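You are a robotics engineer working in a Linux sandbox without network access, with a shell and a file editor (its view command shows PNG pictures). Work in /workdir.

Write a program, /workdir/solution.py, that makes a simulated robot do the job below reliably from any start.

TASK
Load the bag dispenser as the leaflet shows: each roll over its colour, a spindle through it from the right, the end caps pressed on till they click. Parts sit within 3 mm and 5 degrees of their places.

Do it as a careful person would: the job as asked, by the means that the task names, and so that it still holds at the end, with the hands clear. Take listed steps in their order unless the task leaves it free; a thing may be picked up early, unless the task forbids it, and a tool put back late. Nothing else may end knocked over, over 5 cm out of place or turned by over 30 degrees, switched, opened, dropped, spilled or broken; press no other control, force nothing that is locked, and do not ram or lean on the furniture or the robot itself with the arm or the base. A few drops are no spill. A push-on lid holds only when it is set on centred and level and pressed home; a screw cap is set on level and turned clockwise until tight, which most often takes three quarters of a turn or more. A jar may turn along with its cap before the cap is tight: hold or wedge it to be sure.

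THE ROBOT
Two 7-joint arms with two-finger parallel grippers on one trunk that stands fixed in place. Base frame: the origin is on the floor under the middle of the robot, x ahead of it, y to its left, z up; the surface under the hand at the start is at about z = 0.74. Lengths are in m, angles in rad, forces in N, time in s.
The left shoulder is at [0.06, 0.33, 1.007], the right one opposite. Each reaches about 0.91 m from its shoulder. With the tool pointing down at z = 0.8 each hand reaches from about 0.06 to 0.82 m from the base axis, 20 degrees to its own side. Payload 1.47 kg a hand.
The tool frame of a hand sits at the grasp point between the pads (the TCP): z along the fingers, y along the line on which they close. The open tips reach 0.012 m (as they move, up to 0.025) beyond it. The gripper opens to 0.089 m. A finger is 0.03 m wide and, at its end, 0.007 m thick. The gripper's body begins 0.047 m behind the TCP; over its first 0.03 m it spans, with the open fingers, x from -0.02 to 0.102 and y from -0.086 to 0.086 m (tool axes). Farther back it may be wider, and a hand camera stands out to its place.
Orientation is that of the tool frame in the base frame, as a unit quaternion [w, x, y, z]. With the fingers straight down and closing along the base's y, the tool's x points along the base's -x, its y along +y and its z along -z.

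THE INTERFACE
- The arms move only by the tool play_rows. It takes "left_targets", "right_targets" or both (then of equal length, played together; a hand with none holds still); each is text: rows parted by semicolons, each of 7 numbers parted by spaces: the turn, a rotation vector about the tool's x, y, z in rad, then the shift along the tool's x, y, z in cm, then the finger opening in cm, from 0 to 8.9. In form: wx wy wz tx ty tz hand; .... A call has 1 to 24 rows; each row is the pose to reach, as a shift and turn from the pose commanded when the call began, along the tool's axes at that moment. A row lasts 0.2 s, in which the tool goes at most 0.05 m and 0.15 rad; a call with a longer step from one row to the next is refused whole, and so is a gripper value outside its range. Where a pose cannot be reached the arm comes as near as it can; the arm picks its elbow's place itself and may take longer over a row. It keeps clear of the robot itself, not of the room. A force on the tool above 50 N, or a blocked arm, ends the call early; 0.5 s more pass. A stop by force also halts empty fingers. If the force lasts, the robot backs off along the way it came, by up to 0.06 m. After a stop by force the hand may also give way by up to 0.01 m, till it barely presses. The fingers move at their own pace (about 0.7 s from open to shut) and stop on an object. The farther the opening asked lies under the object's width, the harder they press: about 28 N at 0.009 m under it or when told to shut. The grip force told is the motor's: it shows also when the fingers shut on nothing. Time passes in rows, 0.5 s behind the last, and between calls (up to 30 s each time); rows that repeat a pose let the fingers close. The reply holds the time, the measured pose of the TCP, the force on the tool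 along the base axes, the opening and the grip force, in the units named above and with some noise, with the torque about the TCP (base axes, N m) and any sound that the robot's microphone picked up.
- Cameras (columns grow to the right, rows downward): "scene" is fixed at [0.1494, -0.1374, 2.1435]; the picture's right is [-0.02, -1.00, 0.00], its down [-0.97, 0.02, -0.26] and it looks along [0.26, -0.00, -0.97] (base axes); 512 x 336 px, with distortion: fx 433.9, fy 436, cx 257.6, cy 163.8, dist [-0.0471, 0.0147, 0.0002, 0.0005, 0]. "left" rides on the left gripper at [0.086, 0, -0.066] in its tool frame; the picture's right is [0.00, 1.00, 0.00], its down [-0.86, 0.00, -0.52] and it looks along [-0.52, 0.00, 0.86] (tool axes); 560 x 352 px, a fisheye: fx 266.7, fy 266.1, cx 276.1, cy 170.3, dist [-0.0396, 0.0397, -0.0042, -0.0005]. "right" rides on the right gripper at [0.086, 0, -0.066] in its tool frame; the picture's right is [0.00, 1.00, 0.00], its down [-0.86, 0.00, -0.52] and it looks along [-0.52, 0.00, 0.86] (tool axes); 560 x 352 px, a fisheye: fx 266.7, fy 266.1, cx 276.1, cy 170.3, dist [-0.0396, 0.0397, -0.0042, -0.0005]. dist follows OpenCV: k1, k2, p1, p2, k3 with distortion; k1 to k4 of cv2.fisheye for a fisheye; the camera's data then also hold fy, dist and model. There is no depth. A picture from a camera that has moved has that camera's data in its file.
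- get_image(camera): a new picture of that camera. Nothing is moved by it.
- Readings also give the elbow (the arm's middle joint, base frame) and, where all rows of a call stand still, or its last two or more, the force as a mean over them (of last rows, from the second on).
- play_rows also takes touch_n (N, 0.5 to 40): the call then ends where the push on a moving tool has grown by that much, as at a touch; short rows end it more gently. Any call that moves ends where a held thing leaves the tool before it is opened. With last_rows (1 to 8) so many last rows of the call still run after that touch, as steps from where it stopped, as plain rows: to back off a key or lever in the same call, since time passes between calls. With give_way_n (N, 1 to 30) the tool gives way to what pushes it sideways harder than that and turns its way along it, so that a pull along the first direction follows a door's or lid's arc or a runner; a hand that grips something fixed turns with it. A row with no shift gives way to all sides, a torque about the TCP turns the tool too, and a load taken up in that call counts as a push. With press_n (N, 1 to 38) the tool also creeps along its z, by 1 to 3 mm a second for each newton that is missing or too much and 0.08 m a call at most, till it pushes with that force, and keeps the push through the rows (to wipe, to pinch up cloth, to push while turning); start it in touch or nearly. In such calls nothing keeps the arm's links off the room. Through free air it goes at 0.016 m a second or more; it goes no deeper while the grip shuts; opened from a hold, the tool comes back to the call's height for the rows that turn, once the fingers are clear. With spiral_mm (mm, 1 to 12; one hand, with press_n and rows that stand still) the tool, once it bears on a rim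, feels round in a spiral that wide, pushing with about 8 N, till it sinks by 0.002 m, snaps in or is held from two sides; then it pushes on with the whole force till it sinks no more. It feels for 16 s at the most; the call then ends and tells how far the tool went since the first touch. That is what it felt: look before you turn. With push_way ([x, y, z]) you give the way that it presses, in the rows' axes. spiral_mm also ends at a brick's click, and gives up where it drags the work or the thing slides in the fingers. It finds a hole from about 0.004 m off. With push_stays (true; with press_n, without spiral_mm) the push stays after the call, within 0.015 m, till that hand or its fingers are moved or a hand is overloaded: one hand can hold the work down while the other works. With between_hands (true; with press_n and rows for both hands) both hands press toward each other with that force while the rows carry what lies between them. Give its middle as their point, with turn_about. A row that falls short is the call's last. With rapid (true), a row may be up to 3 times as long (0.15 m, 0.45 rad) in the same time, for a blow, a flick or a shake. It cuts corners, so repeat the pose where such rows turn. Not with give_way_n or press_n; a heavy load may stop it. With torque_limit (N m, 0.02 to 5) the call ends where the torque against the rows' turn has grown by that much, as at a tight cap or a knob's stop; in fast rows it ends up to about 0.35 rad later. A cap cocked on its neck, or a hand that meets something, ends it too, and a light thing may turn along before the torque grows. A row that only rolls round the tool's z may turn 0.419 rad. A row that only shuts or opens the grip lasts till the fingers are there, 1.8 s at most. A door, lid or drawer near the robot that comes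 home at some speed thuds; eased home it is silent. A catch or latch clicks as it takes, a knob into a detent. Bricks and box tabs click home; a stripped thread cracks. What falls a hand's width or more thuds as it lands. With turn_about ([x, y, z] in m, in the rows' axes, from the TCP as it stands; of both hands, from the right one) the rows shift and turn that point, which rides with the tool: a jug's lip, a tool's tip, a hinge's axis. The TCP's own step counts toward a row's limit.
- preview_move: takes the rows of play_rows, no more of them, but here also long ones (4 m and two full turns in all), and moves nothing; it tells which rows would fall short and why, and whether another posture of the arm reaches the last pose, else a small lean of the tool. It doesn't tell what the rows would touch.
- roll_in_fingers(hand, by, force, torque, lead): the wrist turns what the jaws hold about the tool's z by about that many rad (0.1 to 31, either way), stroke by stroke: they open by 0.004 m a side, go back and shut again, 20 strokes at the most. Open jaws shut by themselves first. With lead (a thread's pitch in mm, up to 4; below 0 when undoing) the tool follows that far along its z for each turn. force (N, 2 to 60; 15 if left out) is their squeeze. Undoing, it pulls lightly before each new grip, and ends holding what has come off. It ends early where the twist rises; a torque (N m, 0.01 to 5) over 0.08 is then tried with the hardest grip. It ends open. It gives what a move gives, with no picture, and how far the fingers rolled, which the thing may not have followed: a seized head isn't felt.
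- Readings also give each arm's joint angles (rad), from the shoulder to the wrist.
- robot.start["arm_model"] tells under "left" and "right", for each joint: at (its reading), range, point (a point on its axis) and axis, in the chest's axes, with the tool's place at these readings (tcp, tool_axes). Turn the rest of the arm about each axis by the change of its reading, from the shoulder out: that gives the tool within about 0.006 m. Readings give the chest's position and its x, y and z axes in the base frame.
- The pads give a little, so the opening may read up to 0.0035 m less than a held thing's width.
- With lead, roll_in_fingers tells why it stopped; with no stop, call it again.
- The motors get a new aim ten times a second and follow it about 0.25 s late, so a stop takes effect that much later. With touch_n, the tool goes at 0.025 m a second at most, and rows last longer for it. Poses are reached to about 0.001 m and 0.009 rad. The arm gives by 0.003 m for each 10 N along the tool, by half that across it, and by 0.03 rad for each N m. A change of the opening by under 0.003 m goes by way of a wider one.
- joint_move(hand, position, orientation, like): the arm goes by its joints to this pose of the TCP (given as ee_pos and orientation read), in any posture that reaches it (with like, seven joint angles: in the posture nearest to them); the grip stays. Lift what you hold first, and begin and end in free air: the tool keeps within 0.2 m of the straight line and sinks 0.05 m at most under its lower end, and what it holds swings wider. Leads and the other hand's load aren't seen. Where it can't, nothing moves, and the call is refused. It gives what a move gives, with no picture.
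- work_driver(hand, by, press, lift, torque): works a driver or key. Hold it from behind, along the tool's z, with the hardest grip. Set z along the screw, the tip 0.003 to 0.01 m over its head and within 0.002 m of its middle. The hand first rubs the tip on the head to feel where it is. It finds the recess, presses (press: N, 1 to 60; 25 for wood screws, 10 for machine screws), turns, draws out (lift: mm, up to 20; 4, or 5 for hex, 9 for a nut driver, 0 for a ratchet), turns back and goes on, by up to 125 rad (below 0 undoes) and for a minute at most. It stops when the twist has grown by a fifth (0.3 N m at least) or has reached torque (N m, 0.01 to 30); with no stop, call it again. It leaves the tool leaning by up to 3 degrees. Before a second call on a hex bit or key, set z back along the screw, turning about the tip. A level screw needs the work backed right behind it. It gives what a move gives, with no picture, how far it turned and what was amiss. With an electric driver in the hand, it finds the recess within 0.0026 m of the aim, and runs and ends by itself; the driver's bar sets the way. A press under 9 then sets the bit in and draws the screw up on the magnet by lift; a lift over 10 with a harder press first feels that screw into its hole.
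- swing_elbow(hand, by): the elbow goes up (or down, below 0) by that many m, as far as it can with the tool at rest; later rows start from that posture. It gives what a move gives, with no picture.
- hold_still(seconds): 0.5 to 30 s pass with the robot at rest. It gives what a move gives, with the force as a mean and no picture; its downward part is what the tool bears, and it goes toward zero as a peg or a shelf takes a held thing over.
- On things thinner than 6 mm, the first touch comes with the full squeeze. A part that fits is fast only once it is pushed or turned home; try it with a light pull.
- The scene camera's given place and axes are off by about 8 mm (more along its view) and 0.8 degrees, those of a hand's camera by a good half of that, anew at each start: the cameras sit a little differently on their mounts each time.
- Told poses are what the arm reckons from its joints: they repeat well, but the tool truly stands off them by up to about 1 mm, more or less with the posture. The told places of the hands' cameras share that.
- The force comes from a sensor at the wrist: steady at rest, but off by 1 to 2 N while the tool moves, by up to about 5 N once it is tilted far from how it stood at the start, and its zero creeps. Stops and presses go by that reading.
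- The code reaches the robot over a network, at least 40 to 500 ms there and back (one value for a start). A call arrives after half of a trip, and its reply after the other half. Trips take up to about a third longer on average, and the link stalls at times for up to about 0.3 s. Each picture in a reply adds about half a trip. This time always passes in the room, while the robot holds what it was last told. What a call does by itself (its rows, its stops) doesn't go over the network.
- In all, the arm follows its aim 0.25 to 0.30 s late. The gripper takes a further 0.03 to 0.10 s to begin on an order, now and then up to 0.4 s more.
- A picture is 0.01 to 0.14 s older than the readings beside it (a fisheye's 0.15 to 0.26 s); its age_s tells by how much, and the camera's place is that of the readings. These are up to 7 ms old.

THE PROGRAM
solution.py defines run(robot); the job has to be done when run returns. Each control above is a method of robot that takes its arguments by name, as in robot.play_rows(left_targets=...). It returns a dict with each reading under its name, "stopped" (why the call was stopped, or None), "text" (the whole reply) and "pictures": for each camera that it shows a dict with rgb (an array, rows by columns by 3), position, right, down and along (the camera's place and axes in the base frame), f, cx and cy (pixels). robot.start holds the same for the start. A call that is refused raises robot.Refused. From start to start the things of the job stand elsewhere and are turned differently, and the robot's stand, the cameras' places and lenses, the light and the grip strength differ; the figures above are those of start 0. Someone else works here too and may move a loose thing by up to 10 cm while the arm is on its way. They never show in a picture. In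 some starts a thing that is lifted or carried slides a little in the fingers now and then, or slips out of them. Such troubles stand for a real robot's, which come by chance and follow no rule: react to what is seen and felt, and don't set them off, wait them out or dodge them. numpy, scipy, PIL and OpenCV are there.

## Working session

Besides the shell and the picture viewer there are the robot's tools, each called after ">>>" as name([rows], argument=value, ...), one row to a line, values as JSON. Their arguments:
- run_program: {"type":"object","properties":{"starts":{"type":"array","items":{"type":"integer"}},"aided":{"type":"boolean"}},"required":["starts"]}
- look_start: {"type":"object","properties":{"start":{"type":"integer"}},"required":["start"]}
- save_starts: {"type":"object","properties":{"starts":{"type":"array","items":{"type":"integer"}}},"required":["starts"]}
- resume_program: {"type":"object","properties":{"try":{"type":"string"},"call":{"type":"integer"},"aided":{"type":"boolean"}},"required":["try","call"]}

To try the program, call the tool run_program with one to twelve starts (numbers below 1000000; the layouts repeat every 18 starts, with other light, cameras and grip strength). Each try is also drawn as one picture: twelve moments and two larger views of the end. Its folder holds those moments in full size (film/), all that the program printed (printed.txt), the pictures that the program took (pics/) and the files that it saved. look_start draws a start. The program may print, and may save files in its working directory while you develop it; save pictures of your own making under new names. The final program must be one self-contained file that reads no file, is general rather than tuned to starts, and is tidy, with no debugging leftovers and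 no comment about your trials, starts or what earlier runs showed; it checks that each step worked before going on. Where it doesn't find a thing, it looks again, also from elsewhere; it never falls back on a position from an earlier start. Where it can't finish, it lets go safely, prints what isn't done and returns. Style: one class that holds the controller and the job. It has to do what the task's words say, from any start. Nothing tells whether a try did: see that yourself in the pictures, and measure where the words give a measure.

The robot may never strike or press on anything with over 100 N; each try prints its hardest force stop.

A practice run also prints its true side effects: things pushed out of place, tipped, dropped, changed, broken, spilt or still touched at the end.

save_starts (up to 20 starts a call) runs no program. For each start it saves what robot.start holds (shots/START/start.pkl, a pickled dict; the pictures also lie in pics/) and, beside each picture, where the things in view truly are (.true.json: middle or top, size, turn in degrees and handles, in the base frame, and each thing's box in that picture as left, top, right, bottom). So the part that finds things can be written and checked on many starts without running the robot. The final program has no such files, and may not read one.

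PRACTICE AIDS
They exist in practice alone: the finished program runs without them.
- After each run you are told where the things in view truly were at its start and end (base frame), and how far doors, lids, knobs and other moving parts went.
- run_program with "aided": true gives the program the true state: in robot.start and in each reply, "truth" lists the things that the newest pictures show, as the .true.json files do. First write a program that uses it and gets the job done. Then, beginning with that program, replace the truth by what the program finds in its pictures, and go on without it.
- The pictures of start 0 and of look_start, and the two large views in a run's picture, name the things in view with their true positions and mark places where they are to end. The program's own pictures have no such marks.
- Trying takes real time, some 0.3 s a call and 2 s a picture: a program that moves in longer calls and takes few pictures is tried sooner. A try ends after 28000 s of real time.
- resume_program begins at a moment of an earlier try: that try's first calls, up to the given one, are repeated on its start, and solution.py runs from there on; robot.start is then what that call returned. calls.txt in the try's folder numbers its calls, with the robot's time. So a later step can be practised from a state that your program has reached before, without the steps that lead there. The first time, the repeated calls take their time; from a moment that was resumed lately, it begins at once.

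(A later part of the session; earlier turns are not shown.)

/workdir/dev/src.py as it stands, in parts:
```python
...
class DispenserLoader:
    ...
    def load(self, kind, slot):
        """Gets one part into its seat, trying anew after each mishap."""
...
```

View /workdir/runs/027_start115/film.png

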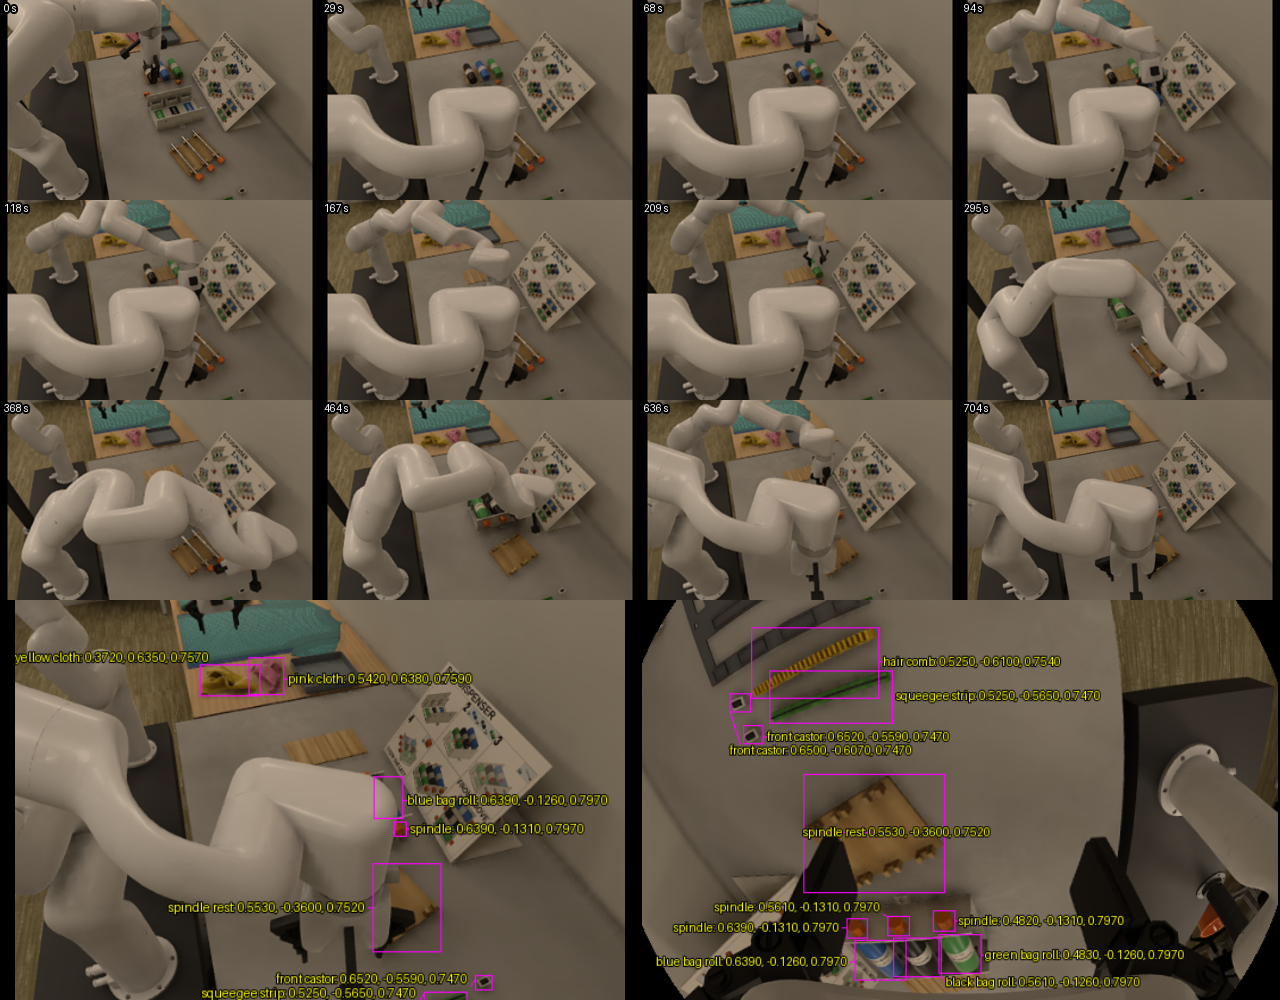

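```bash
cd /workdir && ls runs/027_start115 runs/027_start115/pics | tail -40; cat dev/rp.py
```

```text
315_left.json
315_left.png
318_left.json
318_left.png
328_left.json
328_left.png
339_left.json
339_left.png
341_left.json
341_left.png
343_left.json
343_left.png
345_left.json
345_left.png
347_left.json
347_left.png
349_left.json
349_left.png
359_left.json
359_left.png
369_left.json
369_left.png
371_left.json
371_left.png
374_left.json
374_left.png
376_left.json
376_left.png
378_left.json
378_left.png
380_left.json
380_left.png
382_left.json
382_left.png
385_right.json
385_right.png
387_right.json
387_right.png
389_right.json
389_right.png
# replay tools
import sys,pickle,time,glob
sys.path.insert(0,'/workdir/dev')
from src import *
import src
np.set_printoptions(precision=2,suppress=True,linewidth=200)
class End(BaseException): pass
class Replay:
    class Refused(Exception): pass
    def __init__(s,run):
        s.path=glob.glob(f'/workdir/runs/{run}*')[0]; s.log=pickle.load(open(s.path+'/log.pkl','rb')); s.start=s.log[0][2]; s.i=1; s.stop=10**9
    def __getattr__(s,name):
        def call(**k):
            if s.i>=min(s.stop,len(s.log)): raise End
            n,kk,r=s.log[s.i]
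            if n!=name or set(kk)!=set(k): print('DIVERGED at',s.i,n,name); raise End
            s.i+=1
            if isinstance(r,str): raise s.Refused(r)
            return r
        return call
def tool_of(r,h):
    T=shift(*np.array(r[h+'_ee_pos'])*1000); T[:3,:3]=Rotation.from_quat(np.roll(r[h+'_orientation'],-1)).as_matrix(); return T
def setup(run):
    """job after the survey, from the log's own first pictures"""
    R=Replay(run); J=DispenserLoader(R); J.R=R
    J.travel=lambda *a,**k: None
    pics=[i for i,l in enumerate(R.log) if l[0]=='get_image']
    def look(hand):
        i=pics.pop(0); assert R.log[i][1]['camera']==hand.name; return view_at(J,i)
    J.look=look; J.survey(); del J.look; del J.travel
    return J
def reading_at(J,i): return next(l[2] for l in J.R.log[i::-1] if l[0]!='get_image' and not isinstance(l[2],str))
def view_at(J,i):
    n,k,r=J.R.log[i]; assert n=='get_image',(i,n); h=k['camera']; rd=reading_at(J,i)
    v=make_view(r['pictures'][h],J.hands[h].mount,tool_of(rd,h),rd[h+'_width']*1000); v.truth=r.get('truth',[]); v.tool=tool_of(rd,h); v.i=i; v.hand=h; v.width=rd[h+'_width']*1000
    return v
def pics(J,a=0,b=10**9): return [i for i,l in enumerate(J.R.log) if l[0]=='get_image' and a<=i<b]
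def draw(view,things=(),solids=(),sc=1.5,occ=[],text=''):
    im=cv2.resize(np.clip(view.rgb[...,::-1]*150,0,255).astype(np.uint8),None,fx=sc,fy=sc,interpolation=cv2.INTER_CUBIC)
    def dot(p,c):
        for u in project(view,p): cv2.circle(im,tuple(np.round((u+.5)*sc-.5).astype(int).tolist()),1,c,-1)
    for t in things:
        p=apply(t.pose,edges_of(t,apply(inv(t.pose),view.pose[:3,3]))[0]); s=visible(view,p,list(occ)); dot(p[s],(0,255,255)); dot(p[~s],(255,0,255))
    for s in solids:
        g=np.linspace(-1,1,60); P=[]
        for k in range(3):
            for a in(-1,1):
                for b in(-1,1): P+=[np.roll([t,a,b],k) for t in g]
        dot(apply(s.pose,np.array(P)*s.half),(255,255,0))
    im=np.ascontiguousarray(im[::-1,::-1]); cv2.putText(im,f'{getattr(view,"i","")} {text}',(5,20),0,.6,(0,255,255),1); return im
def sheet(ims,cols,out='/workdir/v/a.png'):
    ims=list(ims)
    while len(ims)%cols: ims.append(ims[0]*0)
    cv2.imwrite(out,np.vstack([np.hstack(ims[i:i+cols]) for i in range(0,len(ims),cols)]))
def true_part(t):
    c=np.array(t['centre'])*1000; n=t['name']
    if 'bag roll' in n: return make_part('roll',n.split()[0],shift(*c)@turn('z',t['yaw']+90))
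    if n=='end cap': return make_part('cap','orange',shift(*c)@turn('z',t['yaw']+180))
    if n=='spindle': return make_part('spindle','orange',shift(*c)@turn('z',(t['yaw']+90)%180)@shift(-84.5))
def true_parts(v): return [true_part(t) for t in v.truth if 'yaw' in t and ('bag roll' in t['name'] or t['name'] in('end cap','spindle'))]
if __name__=='__main__':
    J=setup(sys.argv[1]); I=pics(J,int(sys.argv[2]),int(sys.argv[3])); sc=float(sys.argv[4]) if len(sys.argv)>4 else 1
    sheet([draw(v:=view_at(J,i),true_parts(v) if len(sys.argv)>5 else [],sc=sc,occ=J.fixtures) for i in I],int(1700/560/sc))

def crop(v,P,sc=8,w=48,h=None,marks=(),gain=150,text=''):
    h=h or w; u=project(v,np.array(P,float)); M=np.array([[-sc,0,u[0]*sc+w*sc/2],[0,-sc,u[1]*sc+h*sc/2]])
    im=cv2.warpAffine(np.clip(v.rgb[...,::-1]*gain,0,255).astype(np.uint8),M,(w*sc,h*sc),flags=cv2.INTER_CUBIC)
    for pts,c in marks:
        for q in project(v,pts): cv2.circle(im,tuple(np.round(M@np.r_[q,1]).astype(int).tolist()),1,c,-1)
    cv2.putText(im,f'{v.i} {text}',(5,20),0,.55,(0,255,255),1); return im
def outline(t,v): return apply(t.pose,edges_of(t,apply(inv(t.pose),v.pose[:3,3]))[0])
```

```bash
cd /workdir && cat runs/027_start115/pics/382_left.json && cat > dev/capcheck.py <<'E'
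import sys,json,glob,cv2,numpy as np
run=sys.argv[1]; P=np.array([float(a) for a in sys.argv[2:5]])
ims=[]
for f in sorted(glob.glob(f'/workdir/runs/{run}*/pics/*_left.png'))[-6:]:
    d=json.load(open(f[:-4]+'.json')); im=cv2.imread(f)
    R=np.array([d['right'],d['down'],d['along']]); 
    def pr(p):
        q=R@(p-np.array(d['position'])); K=np.array([[d['f'],0,d['cx']],[0,d.get('fy',d['f']),d['cy']],[0,0,1]])
        return cv2.fisheye.projectPoints(q.reshape(1,1,3),np.zeros(3),np.zeros(3),K,np.array(d['dist'][:4],float))[0].ravel()
    u=pr(P); sc=4; w=130
    M=np.array([[-sc,0,u[0]*sc+w*sc/2],[0,-sc,u[1]*sc+w*sc/2]])
    o=cv2.warpAffine(im,M,(w*sc,w*sc),flags=cv2.INTER_CUBIC); o=np.clip(o*(200/np.percentile(o,98)),0,255).astype(np.uint8)
    a,b=[tuple(np.round(M@np.r_[pr(P+[0,s,0]),1]).astype(int).tolist()) for s in(-.03,.03)]
    cv2.line(o,a,b,(255,255,0),1); cv2.putText(o,f.split('/')[-1],(5,20),0,.6,(0,255,255),1); ims.append(o)
cv2.imwrite('/workdir/v/a.png',np.vstack([np.hstack(ims[:3]),np.hstack(ims[3:])]))
E
python3 dev/capcheck.py 027_start115 0.639 -0.036 0.797
```

```text
{"position": [0.5788, -0.1009, 1.0072], "right": [0.2605, -0.9655, 0.0002], "down": [-0.826, -0.2228, 0.5178], "along": [-0.4999, -0.135, -0.8555], "f": 266.7, "cx": 276.1, "cy": 170.3, "fy": 266.1, "dist": [-0.0396, 0.0397, -0.0042, -0.0005], "model": "fisheye", "age_s": 0.224}
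```

View /workdir/v/a.png

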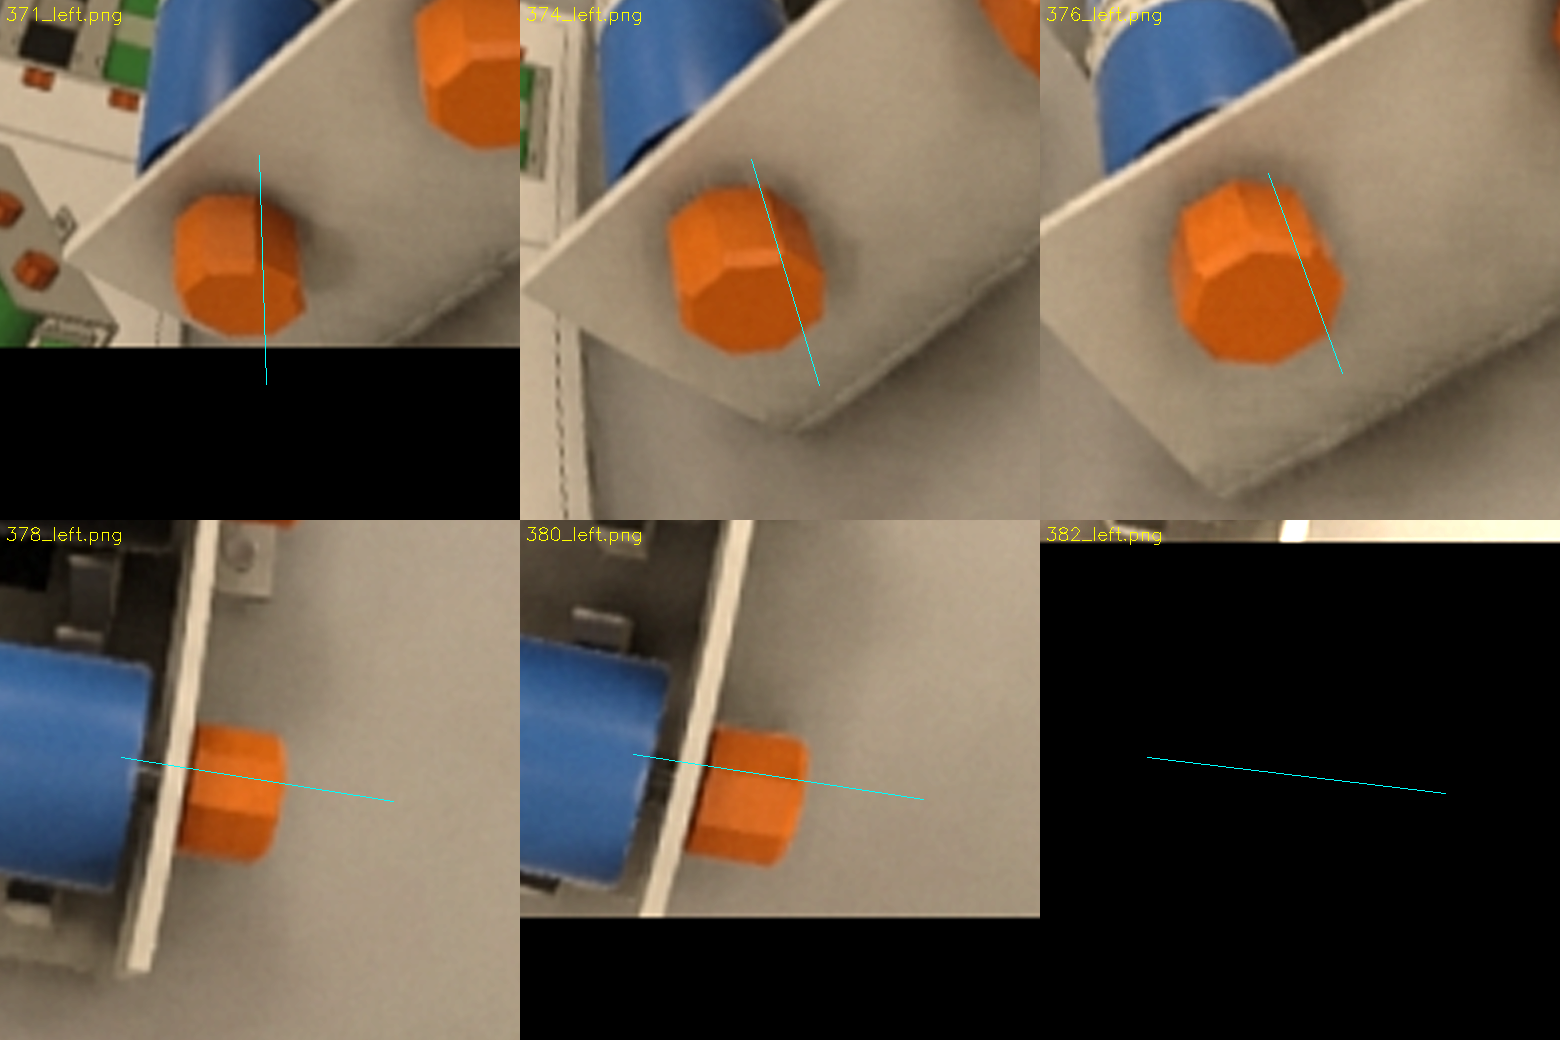

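>>> run_program(starts=[121,122,123,124,125,144,127,128,129,130,131,132])

```text
start 121: the program ran to its end; ended at 581 s after 354 calls; force stops 0; side effects: none; picture: runs/028_start121/film.png
truly, at the start (base frame, m): green bag roll middle [0.716, 0.158, 0.769], turned 21.0 degrees; spindle middle [0.586, -0.492, 0.761], turned 3.0 degrees; black bag roll middle [0.57, 0.101, 0.769], turned 21.0 degrees; spindle middle [0.646, -0.489, 0.761], turned 3.0 degrees; blue bag roll middle [0.643, 0.129, 0.769], turned 21.0 degrees; spindle middle [0.705, -0.486, 0.761], turned -177.0 degrees; end cap middle [0.417, -0.092, 0.753], turned 59.0 degrees; end cap middle [0.588, -0.01, 0.753], turned 92.0 degrees; end cap middle [0.547, -0.074, 0.753], turned 124.0 degrees
truly, at the end (base frame, m): green bag roll middle [0.533, -0.175, 0.797], turned 0.0 degrees; spindle middle [0.532, -0.18, 0.797], turned 0.0 degrees; black bag roll middle [0.61, -0.176, 0.797], turned 179.0 degrees; spindle middle [0.61, -0.18, 0.797], turned 0.0 degrees; blue bag roll middle [0.688, -0.174, 0.797], turned 0.0 degrees; spindle middle [0.689, -0.18, 0.797], turned 0.0 degrees; end cap middle [0.61, -0.086, 0.797], turned 180.0 degrees; end cap middle [0.689, -0.086, 0.797], turned 180.0 degrees; end cap middle [0.532, -0.086, 0.797], turned 180.0 degrees; yellow cloth middle [0.422, 0.586, 0.757], its own corners [[0.341, 0.613, 0.741], [0.358, 0.533, 0.741], [0.539, 0.538, 0.741], [0.394, 0.66, 0.769]], 28% lying open; pink cloth middle [0.592, 0.588, 0.759], its own corners [[0.525, 0.647, 0.741], [0.584, 0.601, 0.741], [0.613, 0.47, 0.741], [0.552, 0.645, 0.753]], 22% lying open; squeegee strip middle [0.575, -0.615, 0.747], turned -2.0 degrees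; hair comb middle [0.575, -0.66, 0.754], turned 2.0 degrees; spindle rest middle [0.644, -0.481, 0.752], turned -87.0 degrees; front castor middle [0.702, -0.609, 0.747], turned 3.0 degrees; front castor middle [0.7, -0.657, 0.747], turned -5.0 degrees
The dispenser is loaded.

start 122: the program ran to its end; ended at 665 s after 371 calls; force stops 0; side effects: none; picture: runs/028_start122/film.png
truly, at the start (base frame, m): green bag roll middle [0.678, 0.146, 0.769], turned -4.0 degrees; spindle middle [0.458, -0.383, 0.761], turned 39.0 degrees; black bag roll middle [0.522, 0.156, 0.769], turned -4.0 degrees; spindle middle [0.505, -0.345, 0.761], turned 39.0 degrees; blue bag roll middle [0.6, 0.151, 0.769], turned -4.0 degrees; spindle middle [0.55, -0.307, 0.761], turned -141.0 degrees; end cap middle [0.493, 0.018, 0.753], turned 54.0 degrees; end cap middle [0.426, -0.057, 0.753], turned 89.0 degrees; end cap middle [0.651, 0.013, 0.753], turned 103.0 degrees; spindle rest middle [0.499, -0.339, 0.752], turned -51.0 degrees
truly, at the end (base frame, m): green bag roll middle [0.483, -0.126, 0.797], turned 0.0 degrees; spindle middle [0.483, -0.13, 0.797], turned 0.0 degrees; black bag roll middle [0.56, -0.125, 0.797], turned 0.0 degrees; spindle middle [0.561, -0.13, 0.797], turned 0.0 degrees; blue bag roll middle [0.638, -0.125, 0.797], turned -180.0 degrees; spindle middle [0.639, -0.13, 0.797], turned 180.0 degrees; end cap middle [0.483, -0.036, 0.797], turned 0.0 degrees; end cap middle [0.639, -0.036, 0.797], turned 179.0 degrees; end cap middle [0.561, -0.036, 0.797], turned 0.0 degrees; yellow cloth middle [0.372, 0.636, 0.757], its own corners [[0.291, 0.663, 0.741], [0.308, 0.583, 0.741], [0.489, 0.588, 0.741], [0.344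, 0.71, 0.769]], 28% lying open; squeegee strip middle [0.525, -0.565, 0.747], turned -2.0 degrees; hair comb middle [0.525, -0.61, 0.754], turned 2.0 degrees; pink cloth middle [0.542, 0.638, 0.759], its own corners [[0.475, 0.697, 0.741], [0.534, 0.651, 0.741], [0.563, 0.52, 0.741], [0.501, 0.695, 0.753]], 22% lying open; spindle rest middle [0.5, -0.339, 0.752], turned -50.0 degrees; front castor middle [0.652, -0.559, 0.747], turned 3.0 degrees; front castor middle [0.65, -0.607, 0.747], turned -5.0 degrees
The dispenser is loaded.

start 123: the program ran to its end; ended at 584 s after 359 calls; force stops 0; side effects: none; picture: runs/028_start123/film.png
truly, at the start (base frame, m): green bag roll middle [0.742, 0.215, 0.769], turned 0.0 degrees; spindle middle [0.57, -0.362, 0.761], turned 21.0 degrees; black bag roll middle [0.586, 0.213, 0.769], turned 0.0 degrees; spindle middle [0.626, -0.34, 0.761], turned 21.0 degrees; blue bag roll middle [0.664, 0.214, 0.769], turned 0.0 degrees; spindle middle [0.681, -0.32, 0.761], turned -159.0 degrees; end cap middle [0.512, 0.038, 0.753], turned 108.0 degrees; end cap middle [0.565, 0.067, 0.753], turned 114.0 degrees; end cap middle [0.781, -0.021, 0.753], turned 62.0 degrees
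truly, at the end (base frame, m): green bag roll middle [0.533, -0.075, 0.797], turned 0.0 degrees; spindle middle [0.532, -0.08, 0.797], turned -1.0 degrees; black bag roll middle [0.61, -0.074, 0.797], turned -180.0 degrees; spindle middle [0.61, -0.08, 0.797], turned 0.0 degrees; blue bag roll middle [0.689, -0.075, 0.797], turned 0.0 degrees; spindle middle [0.688, -0.08, 0.797], turned 0.0 degrees; end cap middle [0.532, 0.014, 0.797], turned 1.0 degrees; end cap middle [0.61, 0.014, 0.797], turned 180.0 degrees; end cap middle [0.688, 0.014, 0.797], turned 170.0 degrees; yellow cloth middle [0.422, 0.686, 0.757], its own corners [[0.341, 0.713, 0.741], [0.358, 0.633, 0.741], [0.539, 0.638, 0.741], [0.394, 0.76, 0.769]], 28% lying open; hair comb middle [0.575, -0.56, 0.754], turned 2.0 degrees; squeegee strip middle [0.575, -0.515, 0.747], turned -2.0 degrees; pink cloth middle [0.592, 0.688, 0.759], its own corners [[0.525, 0.747, 0.741], [0.584, 0.701, 0.741], [0.613, 0.57, 0.741], [0.551, 0.745, 0.753]], 22% lying open; sole plate middle [0.615, -0.676, 0.747], turned -180.0 degrees; spindle rest middle [0.622, -0.334, 0.752], turned -69.0 degrees; front castor middle [0.702, -0.509, 0.747], turned 3.0 degrees
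The dispenser is loaded.

start 124: the program ran to its end; ended at 731 s after 403 calls; force stops 0; side effects: none; picture: runs/028_start124/film.png
truly, at the start (base frame, m): green bag roll middle [0.66, 0.144, 0.769], turned -11.0 degrees; spindle middle [0.412, -0.374, 0.761], turned 27.0 degrees; black bag roll middle [0.507, 0.174, 0.769], turned -11.0 degrees; spindle middle [0.466, -0.347, 0.761], turned 27.0 degrees; blue bag roll middle [0.584, 0.159, 0.769], turned -11.0 degrees; spindle middle [0.518, -0.32, 0.761], turned -153.0 degrees; end cap middle [0.4, -0.037, 0.753], turned 67.0 degrees; end cap middle [0.475, 0.041, 0.753], turned 121.0 degrees; end cap middle [0.665, 0.002, 0.753], turned 87.0 degrees; roll board middle [0.584, 0.159, 0.744], turned -101.0 degrees; spindle rest middle [0.462, -0.34, 0.752], turned -63.0 degrees
truly, at the end (base frame, m): green bag roll middle [0.483, -0.126, 0.797], turned 0.0 degrees; spindle middle [0.483, -0.131, 0.797], turned 0.0 degrees; black bag roll middle [0.561, -0.125, 0.797], turned 0.0 degrees; spindle middle [0.56, -0.131, 0.797], turned -180.0 degrees; blue bag roll middle [0.639, -0.126, 0.797], turned -180.0 degrees; spindle middle [0.638, -0.131, 0.797], turned 180.0 degrees; end cap middle [0.483, -0.036, 0.797], turned 1.0 degrees; end cap middle [0.639, -0.036, 0.797], turned 0.0 degrees; end cap middle [0.561, -0.036, 0.797], turned 0.0 degrees; yellow cloth middle [0.372, 0.635, 0.757], its own corners [[0.292, 0.663, 0.741], [0.308, 0.583, 0.741], [0.49, 0.588, 0.741], [0.344, 0.71, 0.769]], 28% lying open; squeegee strip middle [0.525, -0.565, 0.747], turned -2.0 degrees; hair comb middle [0.525, -0.61, 0.754], turned 2.0 degrees; pink cloth middle [0.542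, 0.638, 0.759], its own corners [[0.475, 0.697, 0.741], [0.534, 0.651, 0.741], [0.563, 0.519, 0.741], [0.502, 0.695, 0.753]], 22% lying open; spindle rest middle [0.462, -0.34, 0.752], turned -63.0 degrees; front castor middle [0.652, -0.559, 0.747], turned 3.0 degrees; front castor middle [0.65, -0.607, 0.747], turned -5.0 degrees
The dispenser is loaded.

start 125: the program ran to its end; ended at 530 s after 346 calls; force stops 0; side effects: none; picture: runs/028_start125/film.png
truly, at the start (base frame, m): green bag roll middle [0.652, 0.258, 0.769], turned 21.0 degrees; spindle middle [0.385, -0.322, 0.761], turned 0.0 degrees; black bag roll middle [0.507, 0.201, 0.769], turned 21.0 degrees; spindle middle [0.445, -0.322, 0.761], turned 0.0 degrees; blue bag roll middle [0.58, 0.229, 0.769], turned 21.0 degrees; spindle middle [0.504, -0.323, 0.761], turned 180.0 degrees; end cap middle [0.404, -0.031, 0.753], turned 127.0 degrees; end cap middle [0.593, 0.034, 0.753], turned 122.0 degrees; end cap middle [0.509, 0.089, 0.753], turned 62.0 degrees; roll board middle [0.58, 0.229, 0.744], turned -69.0 degrees; spindle rest middle [0.445, -0.315, 0.752], turned -90.0 degrees; dispenser leaflet middle [0.794, -0.133, 0.873], turned -88.0 degrees
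truly, at the end (base frame, m): green bag roll middle [0.483, -0.076, 0.797], turned 0.0 degrees; spindle middle [0.638, -0.081, 0.797], turned 0.0 degrees; black bag roll middle [0.561, -0.076, 0.797], turned 0.0 degrees; spindle middle [0.56, -0.081, 0.797], turned 0.0 degrees; blue bag roll middle [0.638, -0.076, 0.797], turned -180.0 degrees; spindle middle [0.482, -0.081, 0.797], turned 180.0 degrees; end cap middle [0.639, 0.014, 0.797], turned 3.0 degrees; end cap middle [0.482, 0.014, 0.797], turned 180.0 degrees; end cap middle [0.561, 0.014, 0.797], turned 112.0 degrees; hair comb middle [0.525, -0.56, 0.754], turned 2.0 degrees; squeegee strip middle [0.525, -0.515, 0.747], turned -2.0 degrees; yellow cloth middle [0.372, 0.685, 0.757], its own corners [[0.292, 0.713, 0.741], [0.308, 0.633, 0.741], [0.49, 0.638, 0.741], [0.344, 0.76, 0.769]], 28% lying open; spindle rest middle [0.444, -0.315, 0.752], turned -91.0 degrees; pink cloth middle [0.542, 0.688, 0.759], its own corners [[0.475, 0.747, 0.741], [0.534, 0.701, 0.741], [0.563, 0.569, 0.741], [0.502, 0.745, 0.753]], 22% lying open; sole plate middle [0.565, -0.676, 0.747], turned -180.0 degrees; front castor middle [0.652, -0.509, 0.747], turned 3.0 degrees
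The dispenser is loaded.

start 144: the program ran to its end; ended at 661 s after 376 calls; force stops 0; side effects: none; picture: runs/028_start144/film.png
truly, at the start (base frame, m): green bag roll middle [0.681, 0.132, 0.769], turned -15.0 degrees; spindle middle [0.395, -0.456, 0.761], turned 6.0 degrees; black bag roll middle [0.531, 0.173, 0.769], turned -15.0 degrees; spindle middle [0.455, -0.45, 0.761], turned 6.0 degrees; blue bag roll middle [0.606, 0.153, 0.769], turned -15.0 degrees; spindle middle [0.513, -0.444, 0.761], turned -174.0 degrees; end cap middle [0.483, 0.013, 0.753], turned 53.0 degrees; end cap middle [0.501, -0.081, 0.753], turned 92.0 degrees; end cap middle [0.529, 0.038, 0.753], turned 80.0 degrees; roll board middle [0.606, 0.153, 0.744], turned -105.0 degrees; dispenser leaflet middle [0.806, -0.23, 0.873], turned -95.0 degrees; spindle rest middle [0.453, -0.442, 0.752], turned -84.0 degrees
truly, at the end (base frame, m): green bag roll middle [0.482, -0.175, 0.797], turned -179.0 degrees; spindle middle [0.639, -0.18, 0.797], turned 0.0 degrees; black bag roll middle [0.56, -0.175, 0.797], turned 0.0 degrees; spindle middle [0.482, -0.18, 0.797], turned 180.0 degrees; blue bag roll middle [0.638, -0.175, 0.797], turned -180.0 degrees; spindle middle [0.56, -0.18, 0.797], turned 180.0 degrees; end cap middle [0.482, -0.086, 0.797], turned 180.0 degrees; end cap middle [0.56, -0.086, 0.797], turned 1.0 degrees; end cap middle [0.639, -0.086, 0.797], turned 0.0 degrees; spindle rest middle [0.453, -0.442, 0.752], turned -85.0 degrees; pink cloth middle [0.542, 0.588, 0.759], its own corners [[0.475, 0.647, 0.741], [0.534, 0.601, 0.741], [0.563, 0.47, 0.741], [0.502, 0.645, 0.753]], 22% lying open; squeegee strip middle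 [0.525, -0.615, 0.747], turned -2.0 degrees; hair comb middle [0.525, -0.66, 0.754], turned 2.0 degrees; front castor middle [0.652, -0.609, 0.747], turned 3.0 degrees; front castor middle [0.65, -0.657, 0.747], turned -5.0 degrees; sole plate middle [0.565, -0.776, 0.747], turned -180.0 degrees
Trying again: the roll slipped out of the left hand.
The dispenser is loaded.

start 127: the program ran to its end; ended at 597 s after 340 calls; force stops 0; side effects: none; picture: runs/028_start127/film.png
truly, at the start (base frame, m): green bag roll middle [0.563, 0.253, 0.769], turned 13.0 degrees; spindle middle [0.432, -0.356, 0.761], turned 12.0 degrees; black bag roll middle [0.411, 0.218, 0.769], turned 13.0 degrees; spindle middle [0.491, -0.344, 0.761], turned 12.0 degrees; blue bag roll middle [0.487, 0.236, 0.769], turned 13.0 degrees; spindle middle [0.548, -0.332, 0.761], turned -168.0 degrees; end cap middle [0.392, 0.008, 0.753], turned 70.0 degrees; end cap middle [0.601, 0.04, 0.753], turned 90.0 degrees; end cap middle [0.539, 0.093, 0.753], turned 111.0 degrees; roll board middle [0.487, 0.236, 0.744], turned -77.0 degrees; spindle rest middle [0.489, -0.336, 0.752], turned -78.0 degrees; dispenser leaflet middle [0.823, 0.006, 0.873], turned -85.0 degrees
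truly, at the end (base frame, m): green bag roll middle [0.482, -0.076, 0.797], turned 179.0 degrees; spindle middle [0.638, -0.081, 0.797], turned 180.0 degrees; black bag roll middle [0.561, -0.075, 0.797], turned 0.0 degrees; spindle middle [0.482, -0.081, 0.797], turned 180.0 degrees; blue bag roll middle [0.638, -0.075, 0.797], turned -180.0 degrees; spindle middle [0.56, -0.081, 0.797], turned 180.0 degrees; end cap middle [0.482, 0.014, 0.797], turned 180.0 degrees; end cap middle [0.56, 0.014, 0.797], turned 180.0 degrees; end cap middle [0.639, 0.014, 0.797], turned 177.0 degrees; hair comb middle [0.525, -0.56, 0.754], turned 2.0 degrees; squeegee strip middle [0.525, -0.515, 0.747], turned -2.0 degrees; yellow cloth middle [0.372, 0.685, 0.757], its own corners [[0.292, 0.713, 0.741], [0.308, 0.633, 0.741], [0.49, 0.638, 0.741], [0.344, 0.76, 0.769]], 28% lying open; spindle rest middle [0.488, -0.336, 0.752], turned -78.0 degrees; pink cloth middle [0.542, 0.688, 0.759], its own corners [[0.475, 0.747, 0.741], [0.534, 0.701, 0.741], [0.563, 0.569, 0.741], [0.502, 0.745, 0.753]], 22% lying open; sole plate middle [0.565, -0.676, 0.747], turned -180.0 degrees; front castor middle [0.652, -0.509, 0.747], turned 3.0 degrees
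The dispenser is loaded.

start 128: the program ran to its end; ended at 613 s after 340 calls; force stops 0; side effects: none; picture: runs/028_start128/film.png
truly, at the start (base frame, m): green bag roll middle [0.673, 0.102, 0.769], turned -8.0 degrees; spindle middle [0.394, -0.406, 0.761], turned -18.0 degrees; black bag roll middle [0.518, 0.124, 0.769], turned -8.0 degrees; spindle middle [0.451, -0.424, 0.761], turned -18.0 degrees; blue bag roll middle [0.596, 0.113, 0.769], turned -8.0 degrees; spindle middle [0.507, -0.442, 0.761], turned 162.0 degrees; end cap middle [0.405, -0.021, 0.753], turned 79.0 degrees; end cap middle [0.503, -0.045, 0.753], turned 56.0 degrees; end cap middle [0.599, -0.004, 0.753], turned 113.0 degrees; spindle rest middle [0.453, -0.417, 0.752], turned -108.0 degrees; roll board middle [0.596, 0.113, 0.744], turned -98.0 degrees; dispenser leaflet middle [0.788, -0.286, 0.873], turned -95.0 degrees
truly, at the end (base frame, m): green bag roll middle [0.483, -0.175, 0.797], turned -180.0 degrees; spindle middle [0.638, -0.18, 0.797], turned 180.0 degrees; black bag roll middle [0.561, -0.176, 0.797], turned 0.0 degrees; spindle middle [0.56, -0.18, 0.797], turned -180.0 degrees; blue bag roll middle [0.638, -0.175, 0.797], turned -179.0 degrees; spindle middle [0.483, -0.18, 0.797], turned 0.0 degrees; end cap middle [0.638, -0.086, 0.797], turned 179.0 degrees; end cap middle [0.483, -0.086, 0.797], turned 180.0 degrees; end cap middle [0.56, -0.086, 0.797], turned 180.0 degrees; yellow cloth middle [0.372, 0.586, 0.757], its own corners [[0.291, 0.613, 0.741], [0.308, 0.533, 0.741], [0.489, 0.538, 0.741], [0.344, 0.66, 0.769]], 28% lying open; spindle rest middle [0.453, -0.417, 0.752], turned -108.0 degrees; pink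 cloth middle [0.542, 0.588, 0.759], its own corners [[0.475, 0.647, 0.741], [0.534, 0.601, 0.741], [0.563, 0.47, 0.741], [0.502, 0.645, 0.753]], 22% lying open; squeegee strip middle [0.525, -0.615, 0.747], turned -2.0 degrees; hair comb middle [0.525, -0.66, 0.754], turned 2.0 degrees; front castor middle [0.652, -0.609, 0.747], turned 3.0 degrees; front castor middle [0.65, -0.657, 0.747], turned -5.0 degrees
The dispenser is loaded.

start 129: the program ran to its end; ended at 700 s after 339 calls; force stops 0; side effects: none; picture: runs/028_start129/film.png
truly, at the start (base frame, m): green bag roll middle [0.742, 0.145, 0.769], turned 2.0 degrees; spindle middle [0.549, -0.412, 0.761], turned -36.0 degrees; black bag roll middle [0.586, 0.138, 0.769], turned 2.0 degrees; spindle middle [0.598, -0.448, 0.761], turned -36.0 degrees; blue bag roll middle [0.664, 0.141, 0.769], turned 2.0 degrees; spindle middle [0.645, -0.482, 0.761], turned 144.0 degrees; end cap middle [0.432, -0.038, 0.753], turned 100.0 degrees; end cap middle [0.563, 0.037, 0.753], turned 54.0 degrees; end cap middle [0.692, -0.011, 0.753], turned 76.0 degrees; spindle rest middle [0.602, -0.441, 0.752], turned -126.0 degrees; dispenser leaflet middle [0.85, -0.18, 0.873], turned -88.0 degrees; roll board middle [0.664, 0.141, 0.744], turned -88.0 degrees
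truly, at the end (base frame, m): green bag roll middle [0.482, -0.175, 0.797], turned 0.0 degrees; spindle middle [0.639, -0.181, 0.797], turned 0.0 degrees; black bag roll middle [0.56, -0.175, 0.797], turned 0.0 degrees; spindle middle [0.482, -0.181, 0.797], turned 180.0 degrees; blue bag roll middle [0.638, -0.176, 0.797], turned 0.0 degrees; spindle middle [0.561, -0.181, 0.797], turned 0.0 degrees; end cap middle [0.482, -0.086, 0.797], turned 0.0 degrees; end cap middle [0.639, -0.086, 0.797], turned 1.0 degrees; end cap middle [0.561, -0.086, 0.797], turned 0.0 degrees; yellow cloth middle [0.372, 0.585, 0.757], its own corners [[0.292, 0.613, 0.741], [0.308, 0.533, 0.741], [0.49, 0.538, 0.741], [0.344, 0.66, 0.769]], 28% lying open; pink cloth middle [0.542, 0.588, 0.759], its own corners [[0.475, 0.647, 0.741], [0.534, 0.601, 0.741], [0.563, 0.469, 0.741], [0.502, 0.645, 0.753]], 22% lying open; squeegee strip middle [0.525, -0.615, 0.747], turned -2.0 degrees; hair comb middle [0.525, -0.66, 0.754], turned 2.0 degrees; spindle rest middle [0.601, -0.441, 0.752], turned -126.0 degrees; front castor middle [0.652, -0.609, 0.747], turned 3.0 degrees; front castor middle [0.65, -0.657, 0.747], turned -5.0 degrees
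The dispenser is loaded.

start 130: the program ran to its end; ended at 576 s after 355 calls; force stops 0; side effects: none; picture: runs/028_start130/film.png
truly, at the start (base frame, m): green bag roll middle [0.699, 0.094, 0.769], turned -23.0 degrees; spindle middle [0.43, -0.439, 0.761], turned -8.0 degrees; black bag roll middle [0.555, 0.154, 0.769], turned -23.0 degrees; spindle middle [0.489, -0.447, 0.761], turned -8.0 degrees; blue bag roll middle [0.627, 0.124, 0.769], turned -23.0 degrees; spindle middle [0.547, -0.455, 0.761], turned 172.0 degrees; end cap middle [0.56, -0.017, 0.753], turned 99.0 degrees; end cap middle [0.668, -0.06, 0.753], turned 92.0 degrees; end cap middle [0.715, -0.011, 0.753], turned 121.0 degrees; roll board middle [0.627, 0.124, 0.744], turned -113.0 degrees; spindle rest middle [0.489, -0.44, 0.752], turned -98.0 degrees
truly, at the end (base frame, m): green bag roll middle [0.532, -0.175, 0.797], turned -180.0 degrees; spindle middle [0.688, -0.18, 0.797], turned 0.0 degrees; black bag roll middle [0.61, -0.175, 0.797], turned 180.0 degrees; spindle middle [0.61, -0.18, 0.797], turned 0.0 degrees; blue bag roll middle [0.689, -0.175, 0.797], turned 180.0 degrees; spindle middle [0.532, -0.18, 0.797], turned 0.0 degrees; end cap middle [0.532, -0.086, 0.797], turned 177.0 degrees; end cap middle [0.61, -0.086, 0.797], turned 2.0 degrees; end cap middle [0.688, -0.086, 0.797], turned 180.0 degrees; yellow cloth middle [0.422, 0.586, 0.757], its own corners [[0.341, 0.613, 0.741], [0.358, 0.533, 0.741], [0.539, 0.538, 0.741], [0.394, 0.66, 0.769]], 28% lying open; spindle rest middle [0.488, -0.44, 0.752], turned -98.0 degrees; pink cloth middle [0.592, 0.588, 0.759], its own corners [[0.525, 0.647, 0.741], [0.584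, 0.601, 0.741], [0.613, 0.47, 0.741], [0.552, 0.645, 0.753]], 22% lying open; squeegee strip middle [0.575, -0.615, 0.747], turned -2.0 degrees; hair comb middle [0.575, -0.66, 0.754], turned 2.0 degrees; front castor middle [0.702, -0.609, 0.747], turned 3.0 degrees; front castor middle [0.7, -0.657, 0.747], turned -5.0 degrees
The dispenser is loaded.

start 131: the program ran to its end; ended at 547 s after 338 calls; force stops 0; side effects: none; picture: runs/028_start131/film.png
truly, at the start (base frame, m): green bag roll middle [0.626, 0.168, 0.769], turned 12.0 degrees; spindle middle [0.442, -0.39, 0.761], turned -1.0 degrees; black bag roll middle [0.473, 0.134, 0.769], turned 12.0 degrees; spindle middle [0.502, -0.391, 0.761], turned -1.0 degrees; blue bag roll middle [0.549, 0.151, 0.769], turned 12.0 degrees; spindle middle [0.561, -0.392, 0.761], turned 179.0 degrees; end cap middle [0.546, -0.037, 0.753], turned 67.0 degrees; end cap middle [0.621, -0.007, 0.753], turned 56.0 degrees; end cap middle [0.72, -0.004, 0.753], turned 75.0 degrees; roll board middle [0.549, 0.151, 0.744], turned -77.0 degrees; yellow cloth middle [0.422, 0.585, 0.757], its own corners [[0.342, 0.613, 0.741], [0.358, 0.533, 0.741], [0.54, 0.538, 0.741], [0.394, 0.66, 0.769]], 28% lying open
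truly, at the end (base frame, m): green bag roll middle [0.533, -0.176, 0.797], turned 0.0 degrees; spindle middle [0.688, -0.181, 0.797], turned 180.0 degrees; black bag roll middle [0.61, -0.175, 0.797], turned 180.0 degrees; spindle middle [0.61, -0.181, 0.797], turned -180.0 degrees; blue bag roll middle [0.688, -0.175, 0.797], turned 180.0 degrees; spindle middle [0.533, -0.181, 0.797], turned 0.0 degrees; end cap middle [0.533, -0.086, 0.797], turned 0.0 degrees; end cap middle [0.61, -0.086, 0.797], turned 0.0 degrees; end cap middle [0.688, -0.086, 0.797], turned 180.0 degrees; yellow cloth middle [0.422, 0.585, 0.757], its own corners [[0.342, 0.613, 0.741], [0.358, 0.533, 0.741], [0.54, 0.538, 0.741], [0.394, 0.66, 0.769]], 28% lying open; spindle rest middle [0.502, -0.383, 0.752], turned -91.0 degrees; pink cloth middle [0.592, 0.588, 0.759], its own corners [[0.525, 0.647, 0.741], [0.584, 0.601, 0.741], [0.613, 0.469, 0.741], [0.552, 0.645, 0.753]], 22% lying open; squeegee strip middle [0.575, -0.615, 0.747], turned -2.0 degrees; hair comb middle [0.575, -0.66, 0.754], turned 2.0 degrees; front castor middle [0.702, -0.609, 0.747], turned 3.0 degrees; front castor middle [0.7, -0.657, 0.747], turned -5.0 degrees
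The dispenser is loaded.

start 132: the program ran to its end; ended at 3276 s after 2251 calls; force stops 0; side effects: none; picture: runs/028_start132/film.png
truly, at the start (base frame, m): green bag roll middle [0.559, 0.155, 0.769], turned 26.0 degrees; spindle middle [0.525, -0.44, 0.761], turned -7.0 degrees; black bag roll middle [0.419, 0.086, 0.769], turned 26.0 degrees; spindle middle [0.584, -0.448, 0.761], turned -7.0 degrees; blue bag roll middle [0.489, 0.121, 0.769], turned 26.0 degrees; spindle middle [0.642, -0.455, 0.761], turned 173.0 degrees; end cap middle [0.559, -0.017, 0.753], turned 66.0 degrees; end cap middle [0.574, -0.061, 0.753], turned 120.0 degrees; end cap middle [0.67, 0.011, 0.753], turned 71.0 degrees; roll board middle [0.489, 0.121, 0.744], turned -64.0 degrees; spindle rest middle [0.584, -0.44, 0.752], turned -97.0 degrees; yellow cloth middle [0.422, 0.586, 0.757], its own corners [[0.341, 0.613, 0.741], [0.358, 0.533, 0.741], [0.539, 0.538, 0.741], [0.394, 0.66, 0.769]], 28% lying open; dispenser leaflet middle [0.839, -0.211, 0.873], turned -86.0 degrees
truly, at the end (base frame, m): green bag roll middle [0.532, -0.175, 0.797], turned 0.0 degrees; spindle middle [0.533, -0.18, 0.797], turned 0.0 degrees; black bag roll middle [0.611, -0.175, 0.797], turned -180.0 degrees; spindle middle [0.61, -0.18, 0.797], turned 0.0 degrees; blue bag roll middle [0.689, -0.176, 0.797], turned -179.0 degrees; spindle middle [0.689, -0.18, 0.797], turned 180.0 degrees; end cap middle [0.689, -0.086, 0.797], turned 180.0 degrees; end cap middle [0.533, -0.086, 0.797], turned 177.0 degrees; end cap middle [0.67, 0.011, 0.753], turned 71.0 degrees; yellow cloth middle [0.422, 0.586, 0.757], its own corners [[0.341, 0.613, 0.741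], [0.358, 0.533, 0.741], [0.539, 0.538, 0.741], [0.394, 0.66, 0.769]], 28% lying open; pink cloth middle [0.592, 0.588, 0.759], its own corners [[0.525, 0.647, 0.741], [0.584, 0.601, 0.741], [0.613, 0.47, 0.741], [0.552, 0.645, 0.753]], 22% lying open; spindle rest middle [0.584, -0.44, 0.752], turned -97.0 degrees; squeegee strip middle [0.575, -0.615, 0.747], turned -2.0 degrees; hair comb middle [0.575, -0.66, 0.754], turned 2.0 degrees; front castor middle [0.702, -0.609, 0.747], turned 3.0 degrees; front castor middle [0.7, -0.657, 0.747], turned -5.0 degrees
Trying again: the spindle's tip is not seen before the hole.
Trying again: the spindle's tip is not seen before the hole.
Trying again: the spindle's tip is not seen before the hole.
Trying again: the spindle's tip is not seen before the hole.
Trying again: the spindle's tip is not seen before the hole.
Trying again: the spindle's tip is not seen before the hole.
Trying again: the spindle's tip is not seen before the hole.
Trying again: the spindle's tip is not seen before the hole.
Trying again: the spindle's tip is not seen before the hole.
Trying again: the spindle's tip is not seen before the hole.
Trying again: the spindle's tip is not seen before the hole.
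Trying again: the spindle's tip is not seen before the hole.
Trying again: the spindle's tip is not seen before the hole.
Trying again: the spindle's tip is not seen before the hole.
Trying again: the spindle's tip is not seen before the hole.
Trying again: the spindle's tip is not seen before the hole.
Trying again: the spindle's tip is not seen before the hole.
Trying again: the spindle's tip is not seen before the hole.
Trying again: the spindle does not go through.
Trying again: the spindle does not go through.
Trying again: the spindle does not go through.
Trying again: the spindle does not go through.
Trying again: the spindle does not go through.
Trying again: the spindle does not go through.
Trying again: the spindle does not go through.
Trying again: the spindle does not go through.
Trying again: the spindle does not go through.
Trying again: the spindle does not go through.
Not done, or not seen in its place: middle spindle, middle cap.
```

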